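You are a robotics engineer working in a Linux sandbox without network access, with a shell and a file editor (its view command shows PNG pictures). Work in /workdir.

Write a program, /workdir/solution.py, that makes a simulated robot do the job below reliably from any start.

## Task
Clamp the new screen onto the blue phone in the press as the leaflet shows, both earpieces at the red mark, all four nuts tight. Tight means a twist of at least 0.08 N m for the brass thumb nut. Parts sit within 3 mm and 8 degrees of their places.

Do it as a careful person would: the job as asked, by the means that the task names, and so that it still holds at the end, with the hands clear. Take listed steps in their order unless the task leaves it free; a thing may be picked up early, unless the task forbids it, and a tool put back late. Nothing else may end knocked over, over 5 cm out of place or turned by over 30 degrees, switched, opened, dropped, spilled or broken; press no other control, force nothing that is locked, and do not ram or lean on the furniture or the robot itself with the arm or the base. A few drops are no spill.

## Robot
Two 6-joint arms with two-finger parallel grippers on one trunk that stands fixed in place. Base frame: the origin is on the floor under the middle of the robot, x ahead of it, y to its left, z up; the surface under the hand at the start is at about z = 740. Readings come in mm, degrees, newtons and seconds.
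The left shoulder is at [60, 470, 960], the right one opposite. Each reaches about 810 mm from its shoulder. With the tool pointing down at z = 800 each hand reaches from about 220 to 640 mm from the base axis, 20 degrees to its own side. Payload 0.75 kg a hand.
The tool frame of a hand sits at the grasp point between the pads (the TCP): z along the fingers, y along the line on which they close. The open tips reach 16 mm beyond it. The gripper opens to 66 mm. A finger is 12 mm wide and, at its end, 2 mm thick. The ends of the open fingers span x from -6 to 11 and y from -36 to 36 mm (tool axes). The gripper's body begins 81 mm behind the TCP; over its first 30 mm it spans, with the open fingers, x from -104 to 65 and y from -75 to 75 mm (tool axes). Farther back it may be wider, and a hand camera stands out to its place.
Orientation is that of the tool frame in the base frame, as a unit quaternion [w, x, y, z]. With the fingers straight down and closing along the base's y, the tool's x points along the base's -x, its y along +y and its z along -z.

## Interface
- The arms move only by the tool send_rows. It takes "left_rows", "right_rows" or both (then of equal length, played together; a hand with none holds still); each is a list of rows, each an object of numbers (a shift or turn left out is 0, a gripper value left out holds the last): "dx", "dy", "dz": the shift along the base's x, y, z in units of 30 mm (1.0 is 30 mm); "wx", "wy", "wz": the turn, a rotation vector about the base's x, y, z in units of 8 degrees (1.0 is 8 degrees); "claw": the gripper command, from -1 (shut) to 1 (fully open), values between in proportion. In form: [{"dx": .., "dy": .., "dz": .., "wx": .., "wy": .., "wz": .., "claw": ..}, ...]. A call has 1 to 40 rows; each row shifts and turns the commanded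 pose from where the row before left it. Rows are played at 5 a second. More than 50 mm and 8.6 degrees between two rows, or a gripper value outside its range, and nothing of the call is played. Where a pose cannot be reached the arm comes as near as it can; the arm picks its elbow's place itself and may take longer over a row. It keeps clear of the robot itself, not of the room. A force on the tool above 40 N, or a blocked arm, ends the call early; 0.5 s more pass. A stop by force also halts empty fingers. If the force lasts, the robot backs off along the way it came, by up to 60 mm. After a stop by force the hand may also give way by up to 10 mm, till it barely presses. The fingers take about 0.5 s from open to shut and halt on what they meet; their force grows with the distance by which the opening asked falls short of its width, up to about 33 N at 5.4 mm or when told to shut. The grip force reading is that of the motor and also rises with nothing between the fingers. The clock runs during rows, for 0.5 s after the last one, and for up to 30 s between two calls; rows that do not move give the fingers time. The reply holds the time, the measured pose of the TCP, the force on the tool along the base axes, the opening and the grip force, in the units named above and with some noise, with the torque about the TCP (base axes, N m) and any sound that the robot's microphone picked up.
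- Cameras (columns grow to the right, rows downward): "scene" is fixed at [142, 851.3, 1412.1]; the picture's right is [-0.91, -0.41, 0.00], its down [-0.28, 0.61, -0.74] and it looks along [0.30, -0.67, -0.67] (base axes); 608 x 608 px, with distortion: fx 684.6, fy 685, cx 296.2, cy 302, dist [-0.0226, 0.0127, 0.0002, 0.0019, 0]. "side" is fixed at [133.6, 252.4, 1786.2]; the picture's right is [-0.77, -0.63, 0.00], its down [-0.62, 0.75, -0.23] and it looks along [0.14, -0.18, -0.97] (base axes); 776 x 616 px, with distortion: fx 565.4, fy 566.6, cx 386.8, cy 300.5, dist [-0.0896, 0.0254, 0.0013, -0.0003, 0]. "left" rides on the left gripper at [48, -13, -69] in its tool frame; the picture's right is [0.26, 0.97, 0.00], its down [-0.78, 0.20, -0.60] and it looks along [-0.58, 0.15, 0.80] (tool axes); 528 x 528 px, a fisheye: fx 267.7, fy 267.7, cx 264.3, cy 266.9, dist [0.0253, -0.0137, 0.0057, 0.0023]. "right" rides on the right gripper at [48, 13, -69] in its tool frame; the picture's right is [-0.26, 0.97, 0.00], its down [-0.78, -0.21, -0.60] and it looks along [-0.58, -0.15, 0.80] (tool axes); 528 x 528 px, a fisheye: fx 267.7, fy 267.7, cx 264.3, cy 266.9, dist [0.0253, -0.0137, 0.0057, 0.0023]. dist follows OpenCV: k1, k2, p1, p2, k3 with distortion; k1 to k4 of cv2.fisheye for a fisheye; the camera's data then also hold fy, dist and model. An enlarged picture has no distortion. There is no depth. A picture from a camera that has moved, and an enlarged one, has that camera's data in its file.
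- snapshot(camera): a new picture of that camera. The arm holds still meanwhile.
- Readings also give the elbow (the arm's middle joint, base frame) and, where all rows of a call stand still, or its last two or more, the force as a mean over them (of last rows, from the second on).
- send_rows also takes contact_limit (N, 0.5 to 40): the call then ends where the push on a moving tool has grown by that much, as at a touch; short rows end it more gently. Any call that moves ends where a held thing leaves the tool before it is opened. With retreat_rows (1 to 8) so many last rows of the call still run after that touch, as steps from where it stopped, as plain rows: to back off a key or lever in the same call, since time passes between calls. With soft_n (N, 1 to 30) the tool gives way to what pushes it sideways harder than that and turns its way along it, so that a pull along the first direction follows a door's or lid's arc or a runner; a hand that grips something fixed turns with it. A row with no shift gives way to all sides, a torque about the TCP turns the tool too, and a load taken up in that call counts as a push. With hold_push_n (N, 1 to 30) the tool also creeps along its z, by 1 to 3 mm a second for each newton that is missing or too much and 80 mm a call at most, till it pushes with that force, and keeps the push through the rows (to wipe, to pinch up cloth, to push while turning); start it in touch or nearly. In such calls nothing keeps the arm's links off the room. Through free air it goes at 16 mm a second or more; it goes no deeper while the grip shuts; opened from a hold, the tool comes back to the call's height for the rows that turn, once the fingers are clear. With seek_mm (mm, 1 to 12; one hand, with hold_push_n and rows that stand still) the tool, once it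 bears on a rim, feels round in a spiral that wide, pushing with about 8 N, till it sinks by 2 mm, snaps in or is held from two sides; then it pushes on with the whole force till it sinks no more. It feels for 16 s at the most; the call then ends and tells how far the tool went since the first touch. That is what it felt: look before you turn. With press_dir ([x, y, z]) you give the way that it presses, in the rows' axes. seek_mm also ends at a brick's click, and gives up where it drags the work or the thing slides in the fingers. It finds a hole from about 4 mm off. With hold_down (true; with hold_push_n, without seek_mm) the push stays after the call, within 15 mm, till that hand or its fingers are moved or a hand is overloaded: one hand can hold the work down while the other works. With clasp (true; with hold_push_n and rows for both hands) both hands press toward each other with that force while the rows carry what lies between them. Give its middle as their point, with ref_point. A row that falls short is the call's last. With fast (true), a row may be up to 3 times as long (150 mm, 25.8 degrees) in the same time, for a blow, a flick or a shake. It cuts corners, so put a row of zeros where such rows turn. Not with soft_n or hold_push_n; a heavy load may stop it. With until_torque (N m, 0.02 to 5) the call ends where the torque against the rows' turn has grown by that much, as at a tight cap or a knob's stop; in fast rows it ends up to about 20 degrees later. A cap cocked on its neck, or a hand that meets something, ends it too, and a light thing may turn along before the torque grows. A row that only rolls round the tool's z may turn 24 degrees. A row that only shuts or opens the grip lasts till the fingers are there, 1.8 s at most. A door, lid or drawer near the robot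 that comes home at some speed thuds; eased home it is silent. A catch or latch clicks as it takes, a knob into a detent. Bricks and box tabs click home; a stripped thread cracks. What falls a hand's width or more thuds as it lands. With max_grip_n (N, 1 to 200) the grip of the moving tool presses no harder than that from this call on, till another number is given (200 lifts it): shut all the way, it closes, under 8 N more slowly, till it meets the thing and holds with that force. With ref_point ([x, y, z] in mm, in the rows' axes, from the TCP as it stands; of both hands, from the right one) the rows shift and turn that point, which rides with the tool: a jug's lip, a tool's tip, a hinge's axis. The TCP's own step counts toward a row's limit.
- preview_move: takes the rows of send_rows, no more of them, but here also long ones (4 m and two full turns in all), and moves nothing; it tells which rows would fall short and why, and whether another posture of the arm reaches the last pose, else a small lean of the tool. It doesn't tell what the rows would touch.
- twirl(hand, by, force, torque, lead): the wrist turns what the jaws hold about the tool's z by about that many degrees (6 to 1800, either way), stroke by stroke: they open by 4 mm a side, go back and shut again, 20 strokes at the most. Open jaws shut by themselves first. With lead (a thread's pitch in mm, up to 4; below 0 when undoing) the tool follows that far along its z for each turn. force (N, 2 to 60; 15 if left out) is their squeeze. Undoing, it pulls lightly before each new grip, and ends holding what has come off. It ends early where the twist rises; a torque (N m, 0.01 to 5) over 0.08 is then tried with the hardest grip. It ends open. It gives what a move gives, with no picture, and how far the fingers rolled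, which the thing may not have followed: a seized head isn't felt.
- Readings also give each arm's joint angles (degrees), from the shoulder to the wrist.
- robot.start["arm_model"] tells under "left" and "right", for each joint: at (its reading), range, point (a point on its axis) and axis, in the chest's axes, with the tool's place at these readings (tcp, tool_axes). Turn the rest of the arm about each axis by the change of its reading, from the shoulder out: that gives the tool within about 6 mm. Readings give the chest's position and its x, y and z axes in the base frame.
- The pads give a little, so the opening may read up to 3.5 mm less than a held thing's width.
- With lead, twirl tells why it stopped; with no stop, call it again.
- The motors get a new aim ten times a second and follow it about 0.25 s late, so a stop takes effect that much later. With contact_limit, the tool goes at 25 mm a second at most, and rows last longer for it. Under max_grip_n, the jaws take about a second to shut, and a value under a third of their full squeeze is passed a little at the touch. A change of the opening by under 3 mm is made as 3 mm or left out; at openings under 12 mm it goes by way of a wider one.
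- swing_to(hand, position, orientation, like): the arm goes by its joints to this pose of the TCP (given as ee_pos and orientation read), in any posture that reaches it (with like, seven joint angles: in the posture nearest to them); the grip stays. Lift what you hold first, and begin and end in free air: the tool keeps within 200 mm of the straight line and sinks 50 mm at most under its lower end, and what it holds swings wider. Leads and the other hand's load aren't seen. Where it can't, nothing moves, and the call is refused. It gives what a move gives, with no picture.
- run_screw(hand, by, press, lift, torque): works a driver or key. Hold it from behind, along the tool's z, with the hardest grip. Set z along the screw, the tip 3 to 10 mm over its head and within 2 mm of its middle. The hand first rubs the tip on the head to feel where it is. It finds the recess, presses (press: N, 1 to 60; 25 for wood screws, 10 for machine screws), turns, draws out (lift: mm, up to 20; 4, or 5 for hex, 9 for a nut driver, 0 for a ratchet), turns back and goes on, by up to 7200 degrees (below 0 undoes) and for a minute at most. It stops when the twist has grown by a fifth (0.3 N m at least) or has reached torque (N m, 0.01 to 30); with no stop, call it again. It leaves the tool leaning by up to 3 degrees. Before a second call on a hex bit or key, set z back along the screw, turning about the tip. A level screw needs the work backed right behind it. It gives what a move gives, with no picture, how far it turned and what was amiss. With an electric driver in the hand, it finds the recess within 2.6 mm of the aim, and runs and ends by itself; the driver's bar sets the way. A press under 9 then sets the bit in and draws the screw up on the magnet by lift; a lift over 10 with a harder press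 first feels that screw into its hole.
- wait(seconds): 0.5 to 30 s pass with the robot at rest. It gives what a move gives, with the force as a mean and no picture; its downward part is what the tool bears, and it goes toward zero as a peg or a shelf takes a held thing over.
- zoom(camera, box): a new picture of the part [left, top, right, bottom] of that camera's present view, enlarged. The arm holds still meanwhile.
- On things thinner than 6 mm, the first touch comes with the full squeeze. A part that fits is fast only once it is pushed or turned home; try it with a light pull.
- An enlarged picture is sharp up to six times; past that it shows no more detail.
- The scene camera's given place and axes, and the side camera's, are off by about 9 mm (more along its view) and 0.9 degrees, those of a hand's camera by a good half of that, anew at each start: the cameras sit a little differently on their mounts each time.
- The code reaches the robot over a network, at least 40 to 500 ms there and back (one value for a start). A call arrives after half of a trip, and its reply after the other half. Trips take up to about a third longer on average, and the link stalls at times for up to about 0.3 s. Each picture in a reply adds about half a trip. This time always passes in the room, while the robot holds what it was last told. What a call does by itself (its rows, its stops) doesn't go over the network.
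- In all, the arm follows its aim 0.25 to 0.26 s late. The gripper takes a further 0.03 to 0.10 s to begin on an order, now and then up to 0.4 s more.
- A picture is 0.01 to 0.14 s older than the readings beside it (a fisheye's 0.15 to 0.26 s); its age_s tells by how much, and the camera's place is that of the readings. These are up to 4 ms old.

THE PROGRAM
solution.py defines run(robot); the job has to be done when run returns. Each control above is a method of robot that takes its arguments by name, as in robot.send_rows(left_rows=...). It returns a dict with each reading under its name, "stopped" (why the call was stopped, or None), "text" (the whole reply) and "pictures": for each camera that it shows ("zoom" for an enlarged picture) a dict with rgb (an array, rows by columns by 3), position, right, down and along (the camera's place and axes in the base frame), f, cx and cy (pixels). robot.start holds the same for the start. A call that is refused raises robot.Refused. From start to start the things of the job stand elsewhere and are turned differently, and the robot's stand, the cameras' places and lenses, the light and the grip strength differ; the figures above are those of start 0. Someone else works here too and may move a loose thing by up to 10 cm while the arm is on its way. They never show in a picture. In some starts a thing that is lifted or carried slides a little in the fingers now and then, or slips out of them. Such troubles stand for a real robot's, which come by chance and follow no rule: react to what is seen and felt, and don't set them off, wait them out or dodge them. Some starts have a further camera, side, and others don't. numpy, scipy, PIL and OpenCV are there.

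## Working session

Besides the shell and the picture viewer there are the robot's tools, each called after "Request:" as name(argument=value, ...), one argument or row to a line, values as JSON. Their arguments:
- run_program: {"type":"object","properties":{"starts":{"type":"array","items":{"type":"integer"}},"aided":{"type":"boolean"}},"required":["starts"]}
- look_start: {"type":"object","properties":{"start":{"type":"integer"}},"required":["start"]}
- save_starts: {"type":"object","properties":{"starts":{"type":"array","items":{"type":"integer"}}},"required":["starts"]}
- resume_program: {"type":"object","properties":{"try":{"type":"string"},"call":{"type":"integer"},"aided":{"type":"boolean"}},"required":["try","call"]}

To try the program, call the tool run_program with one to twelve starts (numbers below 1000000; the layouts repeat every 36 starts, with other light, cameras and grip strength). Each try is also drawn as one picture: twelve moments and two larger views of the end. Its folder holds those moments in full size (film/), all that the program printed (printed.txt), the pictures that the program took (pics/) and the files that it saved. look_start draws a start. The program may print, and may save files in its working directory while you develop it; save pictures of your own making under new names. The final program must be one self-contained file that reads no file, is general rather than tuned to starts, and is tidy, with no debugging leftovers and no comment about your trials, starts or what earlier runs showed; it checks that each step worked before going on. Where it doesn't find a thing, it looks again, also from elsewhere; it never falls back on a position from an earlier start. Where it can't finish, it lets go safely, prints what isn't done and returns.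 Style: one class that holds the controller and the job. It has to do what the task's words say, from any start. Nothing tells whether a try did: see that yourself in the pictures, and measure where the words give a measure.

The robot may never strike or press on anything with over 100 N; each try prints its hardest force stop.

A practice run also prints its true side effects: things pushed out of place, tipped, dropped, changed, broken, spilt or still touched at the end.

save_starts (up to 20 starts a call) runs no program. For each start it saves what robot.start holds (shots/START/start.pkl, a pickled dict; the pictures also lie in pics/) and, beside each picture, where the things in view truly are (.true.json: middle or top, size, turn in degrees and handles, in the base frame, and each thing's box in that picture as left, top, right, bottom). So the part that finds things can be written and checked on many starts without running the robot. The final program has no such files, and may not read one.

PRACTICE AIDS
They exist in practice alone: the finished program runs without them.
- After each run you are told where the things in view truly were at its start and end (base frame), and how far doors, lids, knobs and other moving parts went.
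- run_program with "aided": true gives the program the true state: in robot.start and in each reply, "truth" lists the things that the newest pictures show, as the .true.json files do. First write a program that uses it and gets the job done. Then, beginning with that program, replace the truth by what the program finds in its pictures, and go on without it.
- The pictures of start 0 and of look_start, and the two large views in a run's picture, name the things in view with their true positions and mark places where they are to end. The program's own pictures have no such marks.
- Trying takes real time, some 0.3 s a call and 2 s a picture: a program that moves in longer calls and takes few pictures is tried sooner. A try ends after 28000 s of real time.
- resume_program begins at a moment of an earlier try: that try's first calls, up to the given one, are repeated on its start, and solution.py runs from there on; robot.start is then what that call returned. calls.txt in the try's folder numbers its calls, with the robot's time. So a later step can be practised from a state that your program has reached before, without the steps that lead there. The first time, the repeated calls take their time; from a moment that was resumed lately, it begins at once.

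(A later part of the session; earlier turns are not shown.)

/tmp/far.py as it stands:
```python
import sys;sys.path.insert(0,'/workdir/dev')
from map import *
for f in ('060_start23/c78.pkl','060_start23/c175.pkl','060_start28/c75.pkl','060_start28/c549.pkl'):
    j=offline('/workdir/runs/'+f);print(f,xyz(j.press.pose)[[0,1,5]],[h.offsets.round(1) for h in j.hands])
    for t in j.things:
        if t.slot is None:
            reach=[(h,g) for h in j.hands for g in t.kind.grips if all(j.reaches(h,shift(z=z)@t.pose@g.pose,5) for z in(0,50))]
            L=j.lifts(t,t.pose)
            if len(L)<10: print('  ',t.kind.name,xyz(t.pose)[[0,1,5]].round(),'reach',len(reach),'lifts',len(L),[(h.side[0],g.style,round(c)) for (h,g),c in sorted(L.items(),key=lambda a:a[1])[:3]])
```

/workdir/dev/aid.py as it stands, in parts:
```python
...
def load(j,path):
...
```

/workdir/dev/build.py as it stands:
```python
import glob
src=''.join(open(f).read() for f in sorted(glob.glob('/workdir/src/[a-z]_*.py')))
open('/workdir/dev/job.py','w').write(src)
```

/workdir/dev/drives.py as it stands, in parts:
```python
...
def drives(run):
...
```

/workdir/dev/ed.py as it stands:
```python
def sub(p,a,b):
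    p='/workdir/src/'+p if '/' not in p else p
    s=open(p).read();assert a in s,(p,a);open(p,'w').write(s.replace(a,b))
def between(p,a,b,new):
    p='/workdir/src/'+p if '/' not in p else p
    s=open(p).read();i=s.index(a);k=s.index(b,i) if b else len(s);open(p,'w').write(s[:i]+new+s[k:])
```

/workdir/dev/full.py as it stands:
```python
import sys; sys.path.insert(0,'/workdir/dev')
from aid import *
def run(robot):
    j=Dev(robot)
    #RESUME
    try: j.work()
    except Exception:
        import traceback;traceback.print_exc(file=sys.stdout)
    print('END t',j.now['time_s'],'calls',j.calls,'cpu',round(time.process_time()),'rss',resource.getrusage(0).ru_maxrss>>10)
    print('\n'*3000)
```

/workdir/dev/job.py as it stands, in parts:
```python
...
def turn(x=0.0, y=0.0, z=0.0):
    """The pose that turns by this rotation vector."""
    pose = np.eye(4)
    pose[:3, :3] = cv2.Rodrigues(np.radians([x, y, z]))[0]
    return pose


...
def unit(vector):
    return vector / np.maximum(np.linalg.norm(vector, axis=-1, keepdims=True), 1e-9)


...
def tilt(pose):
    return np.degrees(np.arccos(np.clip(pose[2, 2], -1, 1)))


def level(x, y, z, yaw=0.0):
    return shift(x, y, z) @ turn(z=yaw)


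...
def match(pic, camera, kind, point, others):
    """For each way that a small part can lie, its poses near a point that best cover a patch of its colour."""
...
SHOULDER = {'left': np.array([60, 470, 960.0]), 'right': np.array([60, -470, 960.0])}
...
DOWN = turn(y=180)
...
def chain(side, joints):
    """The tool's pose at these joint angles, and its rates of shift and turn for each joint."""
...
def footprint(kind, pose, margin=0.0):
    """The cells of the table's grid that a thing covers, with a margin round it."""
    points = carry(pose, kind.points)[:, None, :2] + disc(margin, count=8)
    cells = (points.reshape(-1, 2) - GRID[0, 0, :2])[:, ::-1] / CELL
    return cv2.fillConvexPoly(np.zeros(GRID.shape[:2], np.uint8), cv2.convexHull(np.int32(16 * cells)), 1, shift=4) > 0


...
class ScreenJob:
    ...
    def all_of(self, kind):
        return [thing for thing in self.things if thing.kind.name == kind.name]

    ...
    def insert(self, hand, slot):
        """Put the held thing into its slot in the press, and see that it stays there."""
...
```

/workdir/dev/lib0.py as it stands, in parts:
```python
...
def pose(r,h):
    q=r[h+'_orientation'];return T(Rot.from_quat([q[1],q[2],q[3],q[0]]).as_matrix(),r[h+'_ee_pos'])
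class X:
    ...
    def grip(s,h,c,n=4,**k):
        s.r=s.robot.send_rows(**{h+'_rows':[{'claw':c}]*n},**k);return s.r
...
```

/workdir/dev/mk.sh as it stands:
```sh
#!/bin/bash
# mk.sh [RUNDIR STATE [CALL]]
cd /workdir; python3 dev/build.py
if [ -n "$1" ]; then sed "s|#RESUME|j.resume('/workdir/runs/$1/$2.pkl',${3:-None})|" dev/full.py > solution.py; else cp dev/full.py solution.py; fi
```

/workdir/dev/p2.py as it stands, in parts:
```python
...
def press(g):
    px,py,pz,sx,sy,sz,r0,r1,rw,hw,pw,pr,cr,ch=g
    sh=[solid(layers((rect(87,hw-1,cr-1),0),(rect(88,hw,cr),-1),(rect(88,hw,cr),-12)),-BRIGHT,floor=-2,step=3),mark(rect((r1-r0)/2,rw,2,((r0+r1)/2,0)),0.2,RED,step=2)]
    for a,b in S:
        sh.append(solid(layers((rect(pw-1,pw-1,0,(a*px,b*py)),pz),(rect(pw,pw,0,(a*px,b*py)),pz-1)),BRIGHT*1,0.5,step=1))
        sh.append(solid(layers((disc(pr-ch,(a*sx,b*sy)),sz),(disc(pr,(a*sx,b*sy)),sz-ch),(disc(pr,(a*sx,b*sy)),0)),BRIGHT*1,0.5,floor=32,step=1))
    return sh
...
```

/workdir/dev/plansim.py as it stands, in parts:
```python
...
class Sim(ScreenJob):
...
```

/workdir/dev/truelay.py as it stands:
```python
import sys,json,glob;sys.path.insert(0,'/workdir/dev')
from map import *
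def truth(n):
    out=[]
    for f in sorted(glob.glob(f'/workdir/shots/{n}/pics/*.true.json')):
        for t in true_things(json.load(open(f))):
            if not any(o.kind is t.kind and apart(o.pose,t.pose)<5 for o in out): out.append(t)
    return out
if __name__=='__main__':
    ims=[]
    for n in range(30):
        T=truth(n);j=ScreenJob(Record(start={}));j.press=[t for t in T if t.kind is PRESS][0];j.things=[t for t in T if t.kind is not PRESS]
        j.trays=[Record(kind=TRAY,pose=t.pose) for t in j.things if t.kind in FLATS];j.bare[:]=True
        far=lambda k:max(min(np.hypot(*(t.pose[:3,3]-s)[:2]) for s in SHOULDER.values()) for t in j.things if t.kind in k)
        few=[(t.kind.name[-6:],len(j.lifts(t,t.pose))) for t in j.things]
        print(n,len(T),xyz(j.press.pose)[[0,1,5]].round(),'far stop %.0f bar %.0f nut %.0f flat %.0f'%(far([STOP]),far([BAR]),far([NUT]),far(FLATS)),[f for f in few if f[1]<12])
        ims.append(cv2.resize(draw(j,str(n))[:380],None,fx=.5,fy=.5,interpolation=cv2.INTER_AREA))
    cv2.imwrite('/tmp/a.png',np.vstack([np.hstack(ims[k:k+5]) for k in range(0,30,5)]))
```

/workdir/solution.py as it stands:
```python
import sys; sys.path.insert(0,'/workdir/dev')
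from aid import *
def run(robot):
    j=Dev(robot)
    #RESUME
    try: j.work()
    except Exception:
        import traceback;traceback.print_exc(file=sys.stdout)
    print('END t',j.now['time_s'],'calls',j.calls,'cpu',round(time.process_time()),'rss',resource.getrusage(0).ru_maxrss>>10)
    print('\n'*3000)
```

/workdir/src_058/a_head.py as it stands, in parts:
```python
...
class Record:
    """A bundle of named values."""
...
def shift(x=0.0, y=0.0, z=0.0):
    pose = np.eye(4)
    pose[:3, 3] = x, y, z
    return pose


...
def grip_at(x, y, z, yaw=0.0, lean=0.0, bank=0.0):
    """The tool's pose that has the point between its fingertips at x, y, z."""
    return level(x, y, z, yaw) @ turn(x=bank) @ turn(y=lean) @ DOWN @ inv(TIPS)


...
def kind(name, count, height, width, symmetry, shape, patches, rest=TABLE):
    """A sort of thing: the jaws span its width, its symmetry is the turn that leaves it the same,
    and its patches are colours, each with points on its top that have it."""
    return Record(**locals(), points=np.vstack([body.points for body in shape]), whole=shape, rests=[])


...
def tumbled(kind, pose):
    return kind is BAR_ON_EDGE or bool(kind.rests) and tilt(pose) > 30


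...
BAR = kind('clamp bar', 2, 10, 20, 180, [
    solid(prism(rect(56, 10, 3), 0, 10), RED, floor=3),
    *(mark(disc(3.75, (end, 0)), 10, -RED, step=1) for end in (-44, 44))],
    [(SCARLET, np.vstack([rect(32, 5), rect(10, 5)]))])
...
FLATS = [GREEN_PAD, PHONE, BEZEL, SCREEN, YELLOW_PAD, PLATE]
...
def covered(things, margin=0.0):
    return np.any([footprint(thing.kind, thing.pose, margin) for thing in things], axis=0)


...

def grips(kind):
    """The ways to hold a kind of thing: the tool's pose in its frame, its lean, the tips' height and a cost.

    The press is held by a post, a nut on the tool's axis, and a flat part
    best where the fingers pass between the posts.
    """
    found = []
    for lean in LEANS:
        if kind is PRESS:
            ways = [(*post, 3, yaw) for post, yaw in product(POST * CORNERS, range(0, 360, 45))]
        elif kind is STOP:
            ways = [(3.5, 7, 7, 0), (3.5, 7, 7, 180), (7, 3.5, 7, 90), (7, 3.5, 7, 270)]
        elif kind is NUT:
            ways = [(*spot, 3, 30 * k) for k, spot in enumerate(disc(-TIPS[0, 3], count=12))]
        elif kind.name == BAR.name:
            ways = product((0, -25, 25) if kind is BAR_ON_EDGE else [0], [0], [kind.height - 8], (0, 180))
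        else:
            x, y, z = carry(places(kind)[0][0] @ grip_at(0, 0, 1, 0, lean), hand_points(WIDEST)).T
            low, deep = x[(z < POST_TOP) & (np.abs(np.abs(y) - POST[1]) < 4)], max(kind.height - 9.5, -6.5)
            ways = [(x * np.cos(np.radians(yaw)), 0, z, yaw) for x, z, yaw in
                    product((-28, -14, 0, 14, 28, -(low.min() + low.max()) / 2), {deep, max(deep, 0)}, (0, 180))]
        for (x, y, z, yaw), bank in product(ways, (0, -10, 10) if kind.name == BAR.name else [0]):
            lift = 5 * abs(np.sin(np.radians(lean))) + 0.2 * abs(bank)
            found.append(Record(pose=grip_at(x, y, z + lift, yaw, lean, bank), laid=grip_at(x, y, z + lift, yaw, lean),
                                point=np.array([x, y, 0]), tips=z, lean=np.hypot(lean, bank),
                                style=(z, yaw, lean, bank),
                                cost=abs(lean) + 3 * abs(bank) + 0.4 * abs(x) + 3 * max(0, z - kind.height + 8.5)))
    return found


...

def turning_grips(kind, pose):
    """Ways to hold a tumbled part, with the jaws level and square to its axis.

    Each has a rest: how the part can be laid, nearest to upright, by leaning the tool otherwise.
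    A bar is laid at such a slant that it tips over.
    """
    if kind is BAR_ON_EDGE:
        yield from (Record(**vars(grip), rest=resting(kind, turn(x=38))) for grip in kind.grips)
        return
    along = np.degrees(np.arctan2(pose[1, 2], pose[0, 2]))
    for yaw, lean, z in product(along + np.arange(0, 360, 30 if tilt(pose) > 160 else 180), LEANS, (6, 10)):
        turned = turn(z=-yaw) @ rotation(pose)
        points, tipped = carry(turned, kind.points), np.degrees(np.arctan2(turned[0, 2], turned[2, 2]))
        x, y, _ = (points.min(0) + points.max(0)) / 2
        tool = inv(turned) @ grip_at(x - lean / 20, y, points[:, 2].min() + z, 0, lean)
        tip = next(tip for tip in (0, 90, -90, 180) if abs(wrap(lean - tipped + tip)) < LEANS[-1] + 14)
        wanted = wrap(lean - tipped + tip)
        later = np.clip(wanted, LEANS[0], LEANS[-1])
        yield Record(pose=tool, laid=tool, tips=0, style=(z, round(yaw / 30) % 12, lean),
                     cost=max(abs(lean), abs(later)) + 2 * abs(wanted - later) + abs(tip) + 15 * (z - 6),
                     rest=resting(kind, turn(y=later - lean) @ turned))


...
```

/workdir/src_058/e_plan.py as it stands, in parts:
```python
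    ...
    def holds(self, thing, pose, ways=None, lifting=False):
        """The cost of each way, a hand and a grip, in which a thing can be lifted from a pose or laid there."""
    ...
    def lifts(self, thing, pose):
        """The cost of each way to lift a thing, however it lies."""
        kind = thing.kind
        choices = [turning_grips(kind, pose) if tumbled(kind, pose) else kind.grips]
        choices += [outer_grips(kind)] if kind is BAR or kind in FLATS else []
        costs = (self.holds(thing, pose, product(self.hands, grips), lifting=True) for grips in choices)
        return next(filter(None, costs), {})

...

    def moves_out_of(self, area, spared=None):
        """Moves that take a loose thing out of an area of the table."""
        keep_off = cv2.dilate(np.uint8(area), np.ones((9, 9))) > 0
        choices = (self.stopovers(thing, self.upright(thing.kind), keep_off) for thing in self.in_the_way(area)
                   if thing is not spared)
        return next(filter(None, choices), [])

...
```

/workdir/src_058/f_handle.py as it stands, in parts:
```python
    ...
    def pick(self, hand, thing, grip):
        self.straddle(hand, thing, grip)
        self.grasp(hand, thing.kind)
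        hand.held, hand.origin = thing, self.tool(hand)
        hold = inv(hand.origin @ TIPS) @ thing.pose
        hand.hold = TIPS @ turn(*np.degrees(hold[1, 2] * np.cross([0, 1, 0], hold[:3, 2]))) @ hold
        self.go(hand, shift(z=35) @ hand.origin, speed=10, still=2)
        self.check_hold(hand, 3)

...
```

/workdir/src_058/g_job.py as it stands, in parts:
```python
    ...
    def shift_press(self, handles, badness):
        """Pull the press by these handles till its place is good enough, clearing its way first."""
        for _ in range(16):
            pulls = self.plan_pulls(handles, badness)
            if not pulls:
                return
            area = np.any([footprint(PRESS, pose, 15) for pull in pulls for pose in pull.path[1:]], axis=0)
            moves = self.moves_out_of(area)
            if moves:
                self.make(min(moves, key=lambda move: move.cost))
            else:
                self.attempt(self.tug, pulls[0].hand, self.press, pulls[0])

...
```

View /tmp/a.png

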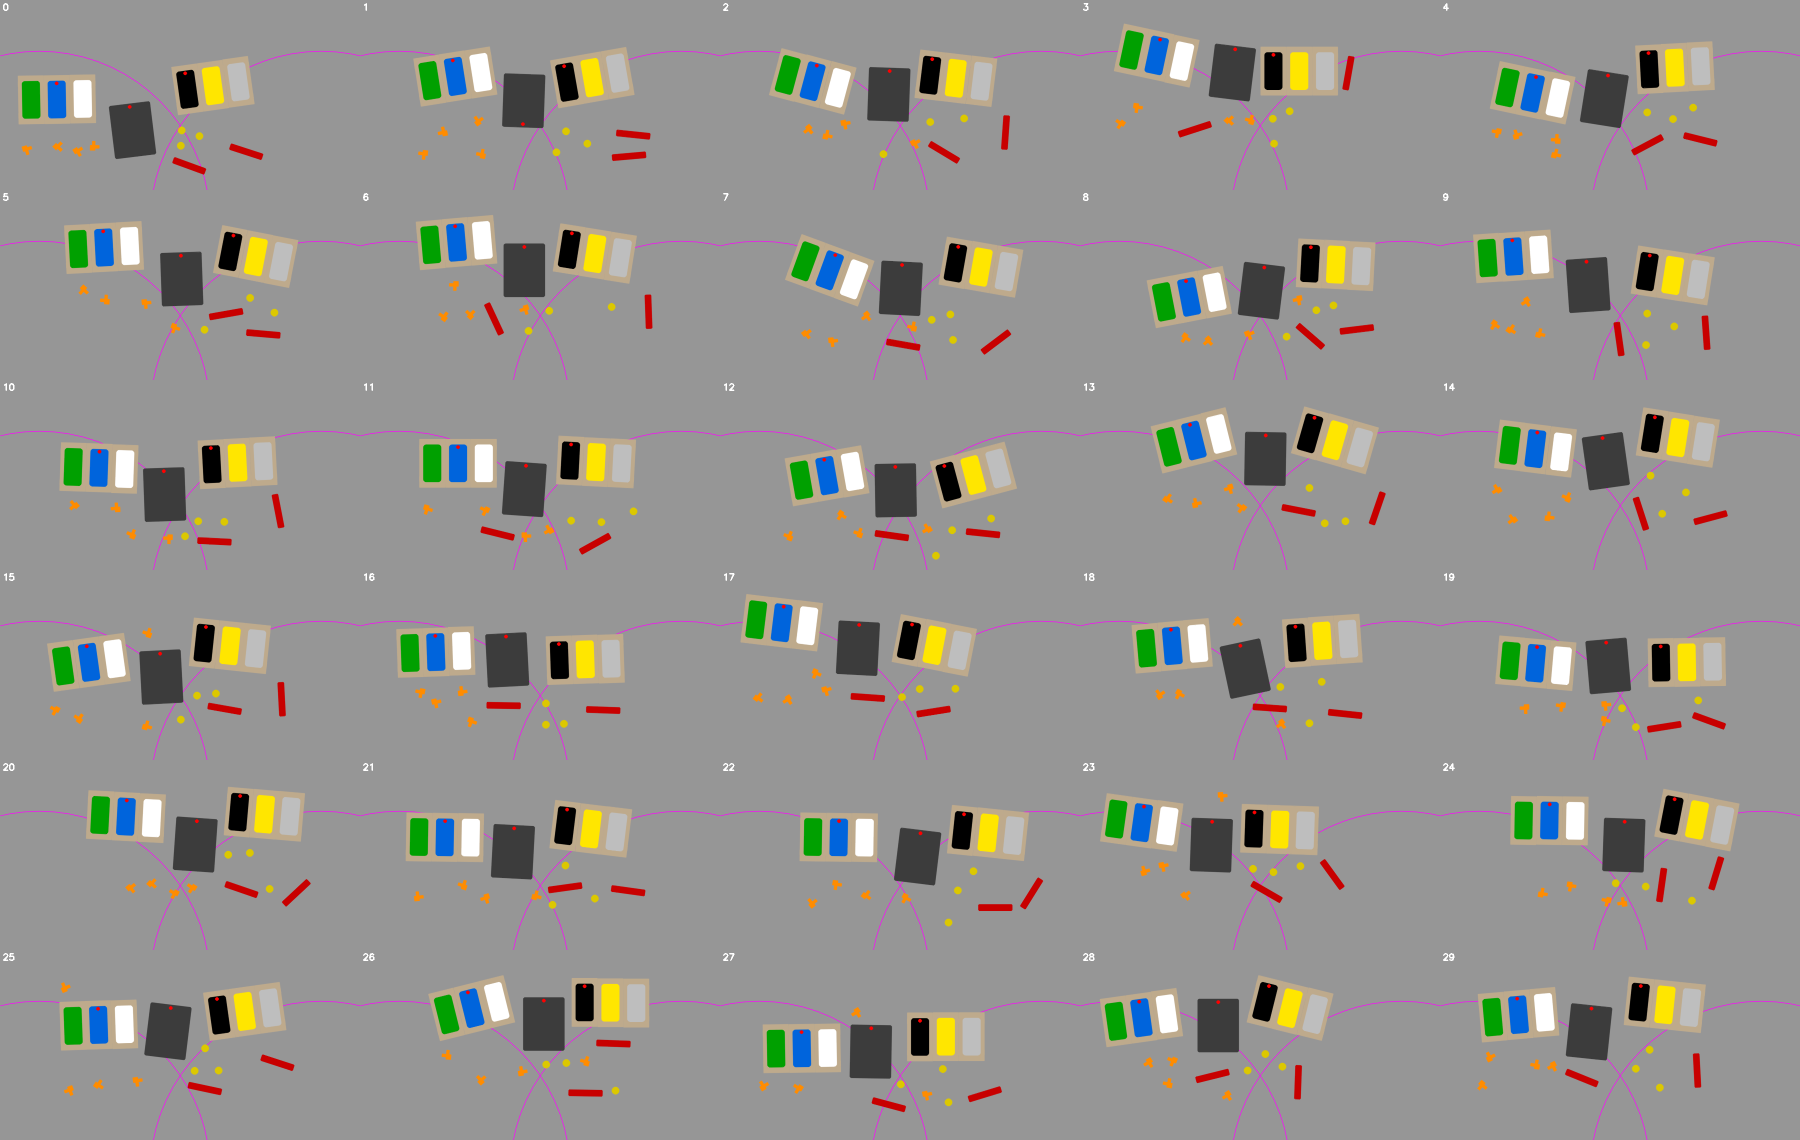

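```bash
cd /workdir; cat dev/ed.py; PYTHONPATH=dev python3 - <<'E'
from ed import *
sub('a_head.py','''def grips(kind):
    """The ways to hold a kind of thing: the tool's pose in its frame, its lean, the tips' height and a cost.

    The press is held by a post, a nut on the tool's axis, and a flat part
    best where the fingers pass between the posts.
    """
''','''def grip_on(kind, x, y, z, yaw, lean, bank=0, skew=0):
    """A way to hold a thing: the tool's pose in its frame, before and after the jaws set it square, and a cost."""
    lift = 5 * abs(np.sin(np.radians(lean))) + 0.2 * abs(bank)
    return Record(pose=grip_at(x, y, z + lift, yaw + skew, lean, bank), laid=grip_at(x, y, z + lift, yaw, lean),
                  point=np.array([x, y, 0]), tips=z, lean=np.hypot(lean, bank), style=(z, yaw, lean, bank, skew),
                  cost=abs(lean) + 3 * np.hypot(bank, skew) + 0.4 * abs(x) + 3 * max(0, z - kind.height + 8.5))


def grips(kind):
    """The usual ways to hold a kind of thing.

    The press is held by a post, a nut on the tool's axis, and a flat part
    best where the fingers pass between the posts.
    """
''')
between('a_head.py',"        for (x, y, z, yaw), bank in product(ways, (0, -10, 10) if kind.name == BAR.name else [0]):","def turning_grips",'''        banks = (0, -10, 10) if kind.name == BAR.name else [0]
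        found += [grip_on(kind, *way, lean, bank) for way, bank in product(ways, banks)]
    return found


@cache
def outer_grips(kind):
    """Ways to hold a long part off its middle, for where it is hemmed in."""
    offsets = [shift(x, y) for x, y in ((-20, 0), (20, 0), (0, -2), (0, 2)) if kind in (BAR, *FLATS)]
    return [Record(pose=offset @ grip.pose, laid=offset @ grip.laid, tips=grip.tips, style=(*grip.style, k),
                   cost=grip.cost + 40) for k, offset in enumerate(offsets) for grip in kind.grips if grip.lean < 25]


@cache
def far_grips(kind):
    """Ways to hold a part that is almost out of reach: leaning far, askew, and a long one near its end."""
    ways = {(*grip.point[:2], *grip.style[:2]) for grip in kind.grips}
    if kind in (BAR, *FLATS):
        ways = {(x, 0, max(z, 0), yaw) for _, _, z, yaw in ways for x in (-46, -36, 36, 46)}
    slants = product([0], (0, -7, 7)) if kind in FLATS else product((0, -10, 10), range(-20, 21, 10))
    return [grip_on(kind, *way, lean, *slant)
            for way, lean, slant in product(sorted(ways), (-49, -42, -35, 35, 42, 49), slants)]


''')
between('e_plan.py',"        choices = [turning_grips(kind, pose) if tumbled","        costs = (self.holds(thing, pose, product",'''        fallen = tumbled(kind, pose)
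        choices = [turning_grips(kind, pose)] if fallen else [kind.grips, outer_grips(kind), far_grips(kind)]
''')
sub('e_plan.py','''    def moves_out_of(self, area, spared=None):''','''    def barred(self, pose):
        """The loose things that no usual grip gets at while the press stands at this pose."""
        before, self.press.pose = self.press.pose, pose
        things = [thing for thing in self.things
                  if thing.slot is None and not self.holds(thing, thing.pose, lifting=True)]
        self.press.pose = before
        return things

    def moves_out_of(self, area, spared=None):''')
sub('g_job.py','''            moves = self.moves_out_of(area)
''','''            moves = self.moves_out_of(area | covered(self.barred(pulls[-1].path[-1])))
''')
sub('g_job.py','for _ in range(16):','for _ in range(20):')
sub('f_handle.py',"np.degrees(hold[1, 2] * np.cross([0, 1, 0], hold[:3, 2]))","np.degrees(np.cross((hold @ grip.laid)[:3, 1], [0, 1, 0]))")
E
python3 dev/build.py; python3 /tmp/far.py; python3 -c "
import numpy as np
print(np.any([],axis=0), repr(np.zeros((2,2),bool)|np.any([],axis=0)))"
```

```text
def sub(p,a,b):
    p='/workdir/src/'+p if '/' not in p else p
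    s=open(p).read();assert a in s,(p,a);open(p,'w').write(s.replace(a,b))
def between(p,a,b,new):
    p='/workdir/src/'+p if '/' not in p else p
    s=open(p).read();i=s.index(a);k=s.index(b,i) if b else len(s);open(p,'w').write(s[:i]+new+s[k:])
060_start23/c78.pkl [521.27 166.07  -1.8 ] [array([ 0.9,  0.3, -0.1, -3.3, -1.1,  2.3]), array([-0.7,  0.3, -0.9,  2.4, -0.2,  1. ])]
060_start23/c175.pkl [472.52 156.    21.55] [array([ 0.9,  0.3, -0.1, -3.3, -1.1,  2.3]), array([-0.7,  0.3, -0.9,  2.4, -0.2,  1. ])]
060_start28/c75.pkl [542.41 142.29   0.05] [array([-0.2,  0. ,  0.1, -0.7,  2.3,  2.5]), array([ 0. ,  0.4, -0.7,  0.6,  2.3,  1.5])]
060_start28/c549.pkl [401.06   7.37  -2.79] [array([-0.2,  0. ,  0.2, -0.8,  2.3,  2.7]), array([ 0. ,  0.3, -0.6,  0.6,  2.3,  1.5])]
   screen [622. -12. -14.] reach 0 lifts 7 [('l', (0, 0, -49, 0, 0), 81), ('l', (0, 0, -42, 0, -7), 95), ('l', (0, 180, 35, 0, -7), 95)]
False array([[False, False],
       [False, False]])
```

```bash
cd /workdir; cat > dev/mixsim.py <<'E'
"""Planner-only runs on the true layouts (0-29) and on these shifted and stirred (30+)."""
import sys,time;sys.path.insert(0,'/workdir/dev')
from plansim import *
from truelay import truth
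PRESSES=np.array([[t for t in truth(n) if t.kind is PRESS][0].pose[:2,3] for n in range(30)])
def mixed(n):
    rng=np.random.default_rng(n);T=truth(n%30);j=Sim(Record(start={}));j.rng=rng;j.log=[];j.worst=0
    if n>=30:
        d=np.array([rng.choice(PRESSES[:,0]),rng.choice(PRESSES[:,1])])+rng.normal(0,8,2)-PRESSES[n%30]
        for t in T:
            t.pose=shift(*d)@t.pose
            if t.kind is STOP: t.pose=t.pose@shift(7,7)@turn(z=rng.uniform(0,360))@shift(-7,-7)
        for h in j.hands: h.offsets=rng.normal(0,1,6)*[.7,.4,.5,2,2,2]
    j.press=[t for t in T if t.kind is PRESS][0];j.press.pose[2,3]=PRESS_TOP;j.stands=[j.press.pose];j.things=[t for t in T if t.kind is not PRESS]
    j.trays=[Record(kind=TRAY,pose=t.pose) for t in j.things if t.kind in FLATS]
    x,y=j.press.pose[:2,3];front=max(185,min(x-225,min(t.pose[0,3] for t in j.things)-30))
    j.bare=(GRID[...,0]>front)&(GRID[...,0]<x+230)&(GRID[...,1]<y+410)&(GRID[...,1]>y-480);j.bare|=covered([j.press,*j.trays,*j.things],15)
    while len(j.all_of(NUT))<4:
        t=Record(kind=NUT,pose=level(rng.uniform(front+20,x-20),y+rng.uniform(-330,0),TABLE),slot=None)
        if not (footprint(NUT,t.pose,25)&covered([j.press,*j.trays,*j.things])).any(): j.things.append(t)
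    return j
import plansim;plansim.layout=mixed
if __name__=='__main__':
    from multiprocessing import Pool
    N=[]
    for a in sys.argv[1].split(','): N+=range(int(a.split('-')[0]),int(a.split('-')[-1])+1)
    with Pool(2) as p:
        for r in p.imap(one,N): print(r,flush=True)
E
time python3 dev/mixsim.py 15,17,18,23,25,27,28,29
```

```text
15 ok (444,63,3) moves 25 worst 89 back 24 cpu 78: stopL48> nutR42> PULLl(407,86,-6) PULLl(364,58,4) stopL89> screR82/21 nutR45> nutR43> nutR44> PULLl(423,53,6)
17 ok (540,141,-3) moves 29 worst 193 back 12 cpu 134: barL50> PULLl(487,155,16) PULLl(436,122,3) screL193>/42 barR46> nutR45> padR75> platR41> barR85/35 nutR47> nutR43> nutR40> PULLl(486,144,-3) PULLl(528,140,-7)
18 ok (472,50,12) moves 24 worst 85 back 20 cpu 82: stopR46> barR48> nutR43> PULLl(420,20,-1) PULLr(406,5,-0) stopL85/28 nutR41> nutR41> PULLl(452,49,12)
23 ok (517,163,-2) moves 30 worst 205 back 8 cpu 187: stopL205>/43 PULLl(471,158,19) stopL91/35 screL167>/35 barR50> padR111>/21 platR54> barR46> barR46> nutR43> nutR47> nutR46> PULLl(508,159,23) PULLl(517,140,18) PULLl(525,166,10)
25 ok (530,41,-7) moves 27 worst 139 back 7 cpu 96: barR48> nutR42> nutR45> PULLl(484,19,-16) PULLl(434,31,3) PULLr(409,6,3) stopL139> stopL72/28 nutR99>/21 nutR105>/21 PULLl(472,28,-3) PULLl(524,43,-12)
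27 ok (462,98,-1) moves 25 worst 65 back 8 cpu 84: barL50> nutR42> PULLl(409,85,17) PULLl(367,55,5) stopL65/21 nutR46> nutR48> nutR43> PULLl(427,73,9) PULLl(454,100,6)
28 ok (549,140,0) moves 27 worst 263 back 5 cpu 162: stopL49> screL263>/49 barL50> PULLl(503,178,-18) nutL42> padR132>/28 platR61> barR48> nutR58> nutR43> PULLl(547,136,-15)
29 ok (528,104,-6) moves 29 worst 214 back 11 cpu 148: stopL47> barL53> nutR41> nutR41> nutR42> PULLl(473,106,-25) PULLl(411,76,-23) PULLl(403,24,-5) screR214>/42 padR88/21 nutR124>/21 nutR142>/28 PULLl(458,76,7) PULLl(518,100,-3)
real	8m19.921s
user	16m12.909s
sys	0m0.206s
```

```bash
cd /workdir; dev/mk.sh
```

```text
(no output)
```

Request:
run_program(
  starts=[23,28],
)

```text
start 23: the program ran to its end; ended at 2425 s after 1479 calls; force stops 1, the hardest at 40 N; side effects: none; picture: runs/062_start23/film.png
truly, at the start (base frame, mm): screen press middle [517.0, 163.0, 772.0], turned -92.0 degrees; orange corner stop middle [678.0, 125.0, 752.0], turned 3.0 degrees; orange corner stop middle [445.0, 321.0, 752.0], turned 11.0 degrees; orange corner stop middle [433.0, 384.0, 752.0], turned 106.0 degrees; orange corner stop middle [349.0, 245.0, 752.0], turned 37.0 degrees; green rubber pad middle [604.0, 480.0, 754.0], turned -98.0 degrees; open blue phone middle [592.0, 395.0, 757.0], turned -98.0 degrees; white screen bezel middle [581.0, 310.0, 754.0], turned -98.0 degrees; new phone screen middle [572.0, 21.0, 754.0], turned -92.0 degrees; yellow rubber pad middle [569.0, -65.0, 756.0], turned -92.0 degrees; pressure plate middle [566.0, -150.0, 758.0], turned -92.0 degrees; red clamp bar middle [361.0, -21.0, 745.0], turned 60.0 degrees; red clamp bar middle [419.0, -240.0, 745.0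], turned 36.0 degrees; brass thumb nut middle [438.0, 24.0, 747.0], turned 173.0 degrees; brass thumb nut middle [427.0, -44.0, 747.0], turned 85.0 degrees; brass thumb nut middle [447.0, -134.0, 747.0], turned -104.0 degrees
truly, at the end (base frame, mm): screen press middle [513.0, 152.0, 772.0], turned -75.0 degrees; orange corner stop middle [582.0, 139.0, 766.0], turned -76.0 degrees; orange corner stop middle [444.0, 166.0, 766.0], turned 104.0 degrees; orange corner stop middle [460.0, 107.0, 766.0], turned -165.0 degrees; orange corner stop middle [566.0, 198.0, 766.0], turned 12.0 degrees; green rubber pad middle [513.0, 153.0, 755.0], turned 105.0 degrees; open blue phone middle [513.0, 153.0, 761.0], turned -75.0 degrees; white screen bezel middle [513.0, 153.0, 765.0], turned -75.0 degrees; new phone screen middle [513.0, 153.0, 767.0], turned -75.0 degrees; yellow rubber pad middle [513.0, 153.0, 772.0], turned -75.0 degrees; pressure plate middle [512.0, 153.0, 779.0], turned -75.0 degrees; red clamp bar middle [542.0, 160.0, 790.0], turned 105.0 degrees; red clamp bar middle [484.0, 145.0, 789.0], turned 105.0 degrees; brass thumb nut middle [554.0, 118.0, 803.0], turned -169.0 degrees; brass thumb nut middle [496.0, 102.0, 803.0], turned 83.0 degrees; brass thumb nut middle [473.0, 187.0, 803.0], turned -129.0 degrees

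start 28: the program ran to its end; ended at 2513 s after 1534 calls; force stops 2, the hardest at 40 N; side effects: none; picture: runs/062_start28/film.png
truly, at the start (base frame, mm): screen press middle [549.0, 140.0, 772.0], turned -90.0 degrees; orange corner stop middle [312.0, 110.0, 752.0], turned -58.0 degrees; orange corner stop middle [430.0, 295.0, 752.0], turned -112.0 degrees; orange corner stop middle [358.0, 308.0, 752.0], turned 169.0 degrees; orange corner stop middle [422.0, 372.0, 752.0], turned -59.0 degrees; green rubber pad middle [563.0, 481.0, 754.0], turned -82.0 degrees; open blue phone middle [575.0, 396.0, 757.0], turned -82.0 degrees; white screen bezel middle [588.0, 311.0, 754.0], turned -82.0 degrees; new phone screen middle [628.0, -16.0, 754.0], turned -104.0 degrees; yellow rubber pad middle [607.0, -99.0, 756.0], turned -104.0 degrees; pressure plate middle [587.0, -183.0, 758.0], turned -104.0 degrees; red clamp bar middle [381.0, 159.0, 745.0], turned -76.0 degrees; red clamp bar middle [360.0, -126.0, 745.0], turned 178.0 degrees; brass thumb nut middle [454.0, -17.0, 747.0], turned 178.0 degrees; brass thumb nut middle [399.0, 42.0, 747.0], turned -172.0 degrees; brass thumb nut middle [412.0, -74.0, 747.0], turned 30.0 degrees
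truly, at the end (base frame, mm): screen press middle [534.0, 152.0, 772.0], turned -87.0 degrees; orange corner stop middle [473.0, 118.0, 766.0], turned -179.0 degrees; orange corner stop middle [596.0, 185.0, 766.0], turned 2.0 degrees; orange corner stop middle [599.0, 124.0, 766.0], turned -86.0 degrees; orange corner stop middle [470.0, 180.0, 766.0], turned 93.0 degrees; green rubber pad middle [534.0, 151.0, 755.0], turned -87.0 degrees; open blue phone middle [534.0, 151.0, 761.0], turned -88.0 degrees; white screen bezel middle [534.0, 151.0, 765.0], turned -87.0 degrees; new phone screen middle [534.0, 152.0, 767.0], turned -88.0 degrees; yellow rubber pad middle [534.0, 151.0, 772.0], turned 92.0 degrees; pressure plate middle [534.0, 151.0, 780.0], turned 92.0 degrees; red clamp bar middle [565.0, 153.0, 790.0], turned -88.0 degrees; red clamp bar middle [504.0, 150.0, 789.0], turned -88.0 degrees; brass thumb nut middle [566.0, 109.0, 803.0], turned 171.0 degrees; brass thumb nut middle [506.0, 107.0, 803.0], turned 175.0 degrees; brass thumb nut middle [503.0, 195.0, 803.0], turned 27.0 degrees
```

```bash
cd /workdir; cat dev/trouble.py; python3 dev/trouble.py 062 2>&1 | cut -c1-200 | head -60; grep -n -A7 'from \[ *68[0-9]\.\|== .*screen' runs/062_start23/printed.txt | cut -c1-150 | head -50; grep -A7 '== .*screen' runs/062_start28/printed.txt | cut -c1-150 | head -40
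```

```text
import sys,glob
for f in sorted(glob.glob(f'/workdir/runs/{sys.argv[1]}*/printed.txt'),key=lambda f:int(f.split('start')[1].split('/')[0])):
    print('#####',f.split('/')[-2]);last=None;fit=''
    for l in open(f):
        l=l.rstrip()
        if l.startswith('=='): last=l;fit=''
        elif l.startswith('  ['): fit=l.split(']')[0].strip()+']'
        elif l.startswith('   found'): print('    ',l.strip())
        elif l and l[0]!=' ' and not l.startswith(('SAVED','The screen is cl')):
            if last and not l.startswith('END'): print(last[3:125]);last=None
            print('  !',l.replace('; looking again','').replace('; the commanded pose is now the measured one','')[:170],fit if not l.startswith('END') else '')
##### 062_start23
t1159 thumb nut R tilt0 (3, 90, 0, 0, 0) cost 47 from [ 451. -132.  740.   -0.] to [375. -15.   0.]
  ! the right arm was stopped: stopped in row 8 (right hand): the held thing left the tool [99]
     found thumb nut [ 411.8 -128.7  754.7] tilt 180  0.96 t1208
     found thumb nut [ 351.9 -188.9  751.7] tilt 90  0.98 t1284
     found thumb nut [ 376.5 -195.3  740. ] tilt 0  0.98 t1340
t1914 tighten left [ 30. -44.  48.]
  ! the fingers have missed the thumb nut [156]
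  ! the left arm was stopped: stopped in row 2 (left hand): the held thing left the tool [156]
t2359 pull left [519.5  178.47  21.47] -> [526.35 162.32  16.77]
  ! the left arm was stopped: stopped in row 2 (left hand): the force on the tool passed its limit at 40 N (the readings are from after the stop) 
  ! END t 2424.5 calls 1479 cpu 239 rss 169 
##### 062_start28
t520 pull left [542.53 142.19   0.08] -> [493.51 172.84 -13.34]
  ! the left arm was stopped: stopped in row 2 (left hand): the held thing left the tool 
t1444 thumb nut L tilt0 (3, 270, 0, 0, 0) cost 10 from [360.   0. 740.   0.] slot [30. 44. 48.  0.]
  ! the thumb nut is not where it was [111]
     found thumb nut [405.5  36.6 740. ] tilt 0  0.99 t1479
t2393 pull left [482.88 172.44   9.07] -> [542.57 151.33   1.84]
  ! the left arm was stopped: stopped in row 2 (left hand): the force on the tool passed its limit at 40 N (the readings are from after the stop) 
t2425 pull left [494.99 166.96   7.33] -> [531.74 153.95   2.92]
  ! the left arm was stopped: stopped in row 2 (left hand): the force on the tool passed its limit at 40 N (the readings are from after the stop) 
  ! END t 2512.9 calls 1534 cpu 186 rss 172 
2:== t193 corner stop L tilt0 (7, 180, -42, -10, 0) cost 202 from [ 687.  136.  740. -176.] to [465. -90.  90.]
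3-  [1] t215 locate corner 0.99/134 [-0.1  0.3 -1.4  0.1 -0.  -1.6]
4-   shut 28.8 32.8
5-  [2] t228 check_hold corner 0.73/58 [-2.3 -1.   4.2  0.7  0.7 -0.2]
6-  [3] t228 check_hold corner 0.20/15 [-0.9 -1.1  0.1  0.5 -0.3  0.1]
7-  [4] t228 check_hold corner 0.84/59 [-2.8 -1.   4.1  0.9  1.3 -0.4]
8-SAVED c103 t 245.0 call 103
9-  [5] t261 locate press 0.69/313 [-0.7 -0.  -0.1 -0.2 -0.2  0. ]
--
111:== t594 screen L tilt0 (-6.5, 180, 35, 0, 0) cost 167 from [576.  23. 752.  -2.] to [420. 270.  30.]
112-  [49] t609 locate screen 0.99/357 [-0.3  0.2 -0.6  0.2 -0.2  0.1]
113-   shut 57.3 12.3
114-  [50] t618 check_hold screen 0.96/321 [ 0.8  0.2  0.2  0.  -0.5 -0.9]
115-SAVED c340 t 634.2 call 340
116:== t634 screen L tilt0 (0, 0, 0, 0, 0) cost 45 from [420. 270. 740.  30.] slot [ 0.  0. 12.  0.]
117-  [51] t644 locate screen 1.00/359 [ 0.6  1.3 -1.9 -0.2 -0.2 -0.1]
118-   shut 57.3 12.1
119-  [52] t660 check_hold screen 1.00/342 [ 0.   0.3  0.4 -0.4 -0.1 -0.3]
120-  [53] t664 check_hold screen 1.00/341 [-0.1 -0.   0.2  0.2  0.2  0.1]
121-  [54] t664 aim_at press 0.74/163 [ 0.5  0.1  0.1 -0.2  0.1 -0.1]
122-     settle  [ -0.8  -8.8  25.3 -12.3  -0.1   0. ] [ 8. -6. -4.]
123-     steer   [ 0.7  1.9 11.2 -5.2 -0.   0. ] [-10.   7.   2.]
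== t430 screen L tilt0 (0, 180, 42, 0, 0) cost 244 from [622. -13. 752. -14.] to [420. 480. -90.]
  [13] t453 locate screen 1.00/360 [ 0.2  0.6 -0.5  0.1 -0.4  0.2]
   shut 57.3 12.2
  [14] t464 check_hold screen 1.00/336 [ 0.5  0.7  0.6  0.5 -0.6  0.2]
SAVED c222 t 489.6 call 222
  [15] t502 locate press 0.73/276 [-0.1  0.3 -0.6 -0.2 -0.  -0.1]
   shut 5.5 25.0
== t520 pull left [542.53 142.19   0.08] -> [493.51 172.84 -13.34]
--
== t917 screen L tilt0 (0, 0, 0, 0, 0) cost 45 from [420. 480. 740. -90.] slot [ 0.  0. 12.  0.]
  [63] t926 locate screen 1.00/359 [-0.6  1.8 -2.5 -0.2 -0.2 -0.8]
   shut 57.3 14.8
  [64] t943 check_hold screen 1.00/343 [ 0.  -0.1 -0.2 -0.1 -0.1 -0.4]
  [65] t949 check_hold screen 1.00/342 [-0.1  0.   0.1 -0.   0.  -0. ]
  [66] t949 aim_at press 0.61/132 [-0.   0.4 -0.2 -1.   0.3  0.3]
     settle  [ -0.8  -8.5  23.1 -12.1   0.3   0. ] [-1. -0.  3.]
     steer   [-1.5  1.1 10.8 -5.3  0.1 -0.1] [-10.   7.   2.]
```

```bash
cd /workdir; nohup python3 dev/mixsim.py 45,48,53,58,59,47,75,78,83,88,89,57,55,33,44,50,56,36,43,51 > /tmp/mix1.txt 2>&1 &
```

```text
(no output)
```

```bash
cd /workdir; grep -A22 '== t1914' runs/062_start23/printed.txt | cut -c1-200; grep -h -A3 'pull ' runs/062_start2*/printed.txt | grep -v '^ *\[\|^--\|SAVED' | cut -c1-330
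```

```text
== t1914 tighten left [ 30. -44.  48.]
  [149] t1920 locate thumb  0.97/86 [0.4 1.4 1.1 0.1 0.1 2.6]
  [150] t1932 locate thumb  0.96/87 [ 0.4 -2.2  0.1 -0.1 -0.1  0.3]
   shut 22.5 32.7
   spin 47.1 wound 160 seen z 49.3 22.5
  [151] t1950 locate thumb  0.96/87 [-0.3 -0.5 -1.  -0.2 -0.1  0.5]
   shut 22.5 32.7
   spin 46.2 wound 160 seen z 48.3 22.5
  [152] t1967 locate thumb  0.96/87 [ 0.1  0.  -0.7 -0.2 -0.1  0.1]
   shut 22.2 32.9
   spin 45.3 wound 160 seen z 47.6 22.5
  [153] t1983 locate thumb  0.95/87 [-0.4  0.7 -0.9 -0.1 -0.1 -0.4]
   shut 22.5 32.8
   spin 44.4 wound 160 seen z 46.7 22.5
  [154] t2002 locate thumb  0.98/89 [ 0.2 -0.3 -1.  -0.1 -0.1 -0.5]
   shut 22.5 33.9
   spin 43.6 wound 160 seen z 45.7 22.5
  [155] t2026 locate thumb  0.97/86 [ 0.  -0.3 -0.6 -0.1 -0.1 -0.5]
   shut 22.2 32.5
   spin 42.7 wound 160 seen z 45.0 22.5
  [156] t2045 locate thumb  0.93/83 [ 0.3  0.  -0.8 -0.1 -0.1 -0.2]
   shut 18.9 33.0
the fingers have missed the thumb nut; looking again
== t268 pull left [520.72 165.54  -1.81] -> [471.34 157.7   17.07]
   forces 26,-8,-13 19,-4,-8 25,-7,-14 17,-1,-12 25,-3,-14 18,1,-11 24,-3,-13 -11,14,-1 23,-3,-14 1,7,0 23,-5,-13 19,-4,-13 23,-6,-12 16,-3,-6 22,-6,-13 -6,9,0 -6,3,6
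   pulled [-63.1  -1.5   1.6   0.1   1.1  16.7] 5.4 t288
   sight True [476.39 155.9   20.33]
== t2308 pull left [476.19 156.01  20.44] -> [515.67 157.54  17.36]
   forces -34,17,1 -32,14,3 -21,10,4 -18,6,3 -14,3,4 -17,4,1 -29,13,-3 -33,14,-5 -34,16,2 -22,10,6 -17,7,4 -24,10,1 -18,4,2 2,-10,3 -10,-3,1 -18,1,-1 -5,-9,0 -18,-2,-3 -28,4,-3 -20,-3,-7 -31,10,-10 -8,5,6
   pulled [44.3 21.8  1.9  0.7 -1.6  0. ] 19.2 t2335
   sight True [519.5  178.47  21.47]
== t2359 pull left [519.5  178.47  21.47] -> [526.35 162.32  16.77]
   forces -31,22,0 -31,22,0 -33,23,7 -32,22,6
the left arm was stopped: stopped in row 2 (left hand): the force on the tool passed its limit at 40 N (the readings are from after the stop); the commanded pose is now the measured one; looking again
   sight True [520.8  177.52  20.6 ]
== t2399 pull left [520.8  177.52  20.6 ] -> [520.06 159.73  16.16]
   forces -26,22,-1 -5,12,3 -26,25,-1 -11,17,1 -11,18,0 -13,20,-4 -19,20,-7 4,-4,5
   pulled [ -2.7 -25.7  -0.1  -1.6  -1.4  -4.5] 19.2 t2409
   sight True [517.49 155.04  14.47]
== t520 pull left [542.53 142.19   0.08] -> [493.51 172.84 -13.34]
   forces 25,-16,-11 21,-15,-10
the left arm was stopped: stopped in row 2 (left hand): the held thing left the tool; the commanded pose is now the measured one; looking again
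   sight True [537.35 144.75  -2.5 ]
== t563 pull left [537.35 144.75  -2.5 ] -> [485.36 175.75   8.41]
   forces 21,-11,-12 21,-12,-11 22,-12,-12 16,-8,-8 22,-12,-12 -6,5,-3 21,-11,-10 8,-4,-6 21,-11,-11 -7,6,-3 20,-10,-10 -7,6,-4 20,-10,-11 18,-10,-6 20,-10,-10 16,-8,-3 19,-9,-8 -6,5,4
   pulled [-63.   28.4   1.    0.5   0.7  11. ] 3.6 t584
   sight True [482.92 172.55   9.05]
== t2393 pull left [482.88 172.44   9.07] -> [542.57 151.33   1.84]
   forces -29,15,-1 -31,16,0 -31,16,-1 -23,11,3
the left arm was stopped: stopped in row 2 (left hand): the force on the tool passed its limit at 40 N (the readings are from after the stop); the commanded pose is now the measured one; looking again
   sight True [494.99 166.96   7.33]
== t2425 pull left [494.99 166.96   7.33] -> [531.74 153.95   2.92]
   forces -31,17,0 -32,18,2
the left arm was stopped: stopped in row 2 (left hand): the force on the tool passed its limit at 40 N (the readings are from after the stop); the commanded pose is now the measured one; looking again
   sight True [498.6  165.09   6.5 ]
== t2468 pull left [498.6  165.09   6.5 ] -> [535.38 152.03   2.21]
   forces -32,17,1 -22,11,3 -34,17,1 -13,5,1 -36,18,2 -35,17,4 -29,14,8 -10,5,7 -19,9,4 -17,8,5 -24,11,3 -17,7,4 -22,10,2 -35,16,-6 -35,16,-2 -31,15,7 -18,9,5 -29,15,4 -23,12,7 -25,13,7 -22,13,6 -25,12,5 -18,10,0
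   pulled [ 30.7 -13.5   0.9   0.7   1.9  -4.8] 19.5 t2496
   sight True [528.47 154.8    2.46]
```

```bash
cd /workdir; cat > dev/pulls.py <<'E'
import sys,glob,re;sys.path.insert(0,'/workdir/dev')
from aid import *
rows=[]
for d in sorted(glob.glob('/workdir/runs/0*')):
    if int(d.split('/')[-1][:3])<int(sys.argv[1]) or not os.path.exists(d+'/drives.pkl'): continue
    D=[];f=open(d+'/drives.pkl','rb')
    try:
        while 1: D.append(pickle.load(f))
    except Exception: pass
    L=open(d+'/printed.txt').read().split('\n')
    for i,l in enumerate(L):
        m=re.match(r'== t(\d+) pull (\w+) \[(.*?)\] -> \[(.*?)\]',l)
        if not m or not L[i+1].startswith('   forces'): continue
        t=int(m[1]);a,b=(np.array(m[k].split(),float) for k in(3,4));F=np.array([x.split(',') for x in L[i+1].split()[1:]],float).reshape(-1,3)
        dr=min((x for x in D if x['side']==m[2]),key=lambda x:abs(x['t']-t));q=dr['after'];T=chain(m[2],q)[0]
        rad=unit((T[:3,3]-SHOULDER[m[2]])[:2]);out=unit(b[:2]-a[:2])@rad
        res='ok' if L[i+2].startswith('   pulled') else 'FORCE' if 'force on' in L[i+2] else 'left' if 'left the tool' in L[i+2] else L[i+2][:30]
        rows.append((q[2],q[4],tilt(T@DOWN),out,np.linalg.norm(F,axis=1).max() if len(F) else 40,res,t>1500))
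rows=np.array(rows,object)
for name,sel in(('inward',rows[:,3]<0),('outward',rows[:,3]>=0)):
    for lo,hi in((30,50),(50,58),(58,66),(66,75),(75,90),(90,170)):
        r=rows[sel&(rows[:,0]>=lo)&(rows[:,0]<hi)]
        if len(r): print(name,'elbow',lo,hi,'n',len(r),'maxF %.0f'%np.mean(r[:,4]),'lean %.0f'%np.mean(r[:,2]),dict(Counter(r[:,5])))
E
python3 dev/pulls.py 45; cat /tmp/mix1.txt
```

```text
inward elbow 30 50 n 38 maxF 33 lean 10 {'ok': 34, 'left': 3, 'FORCE': 1}
inward elbow 50 58 n 30 maxF 32 lean 8 {'ok': 29, 'FORCE': 1}
inward elbow 58 66 n 16 maxF 29 lean 2 {'ok': 15, 'left': 1}
inward elbow 66 75 n 5 maxF 27 lean 2 {'ok': 5}
inward elbow 75 90 n 10 maxF 26 lean 1 {'ok': 10}
outward elbow 30 50 n 1 maxF 30 lean 8 {'ok': 1}
outward elbow 50 58 n 6 maxF 34 lean 7 {'ok': 5, 'FORCE': 1}
outward elbow 58 66 n 17 maxF 35 lean 5 {'FORCE': 3, 'ok': 14}
outward elbow 66 75 n 31 maxF 34 lean 8 {'ok': 25, 'FORCE': 5, 'left': 1}
outward elbow 75 90 n 6 maxF 28 lean 6 {'ok': 6}
outward elbow 90 170 n 5 maxF 21 lean 1 {'ok': 5}
```

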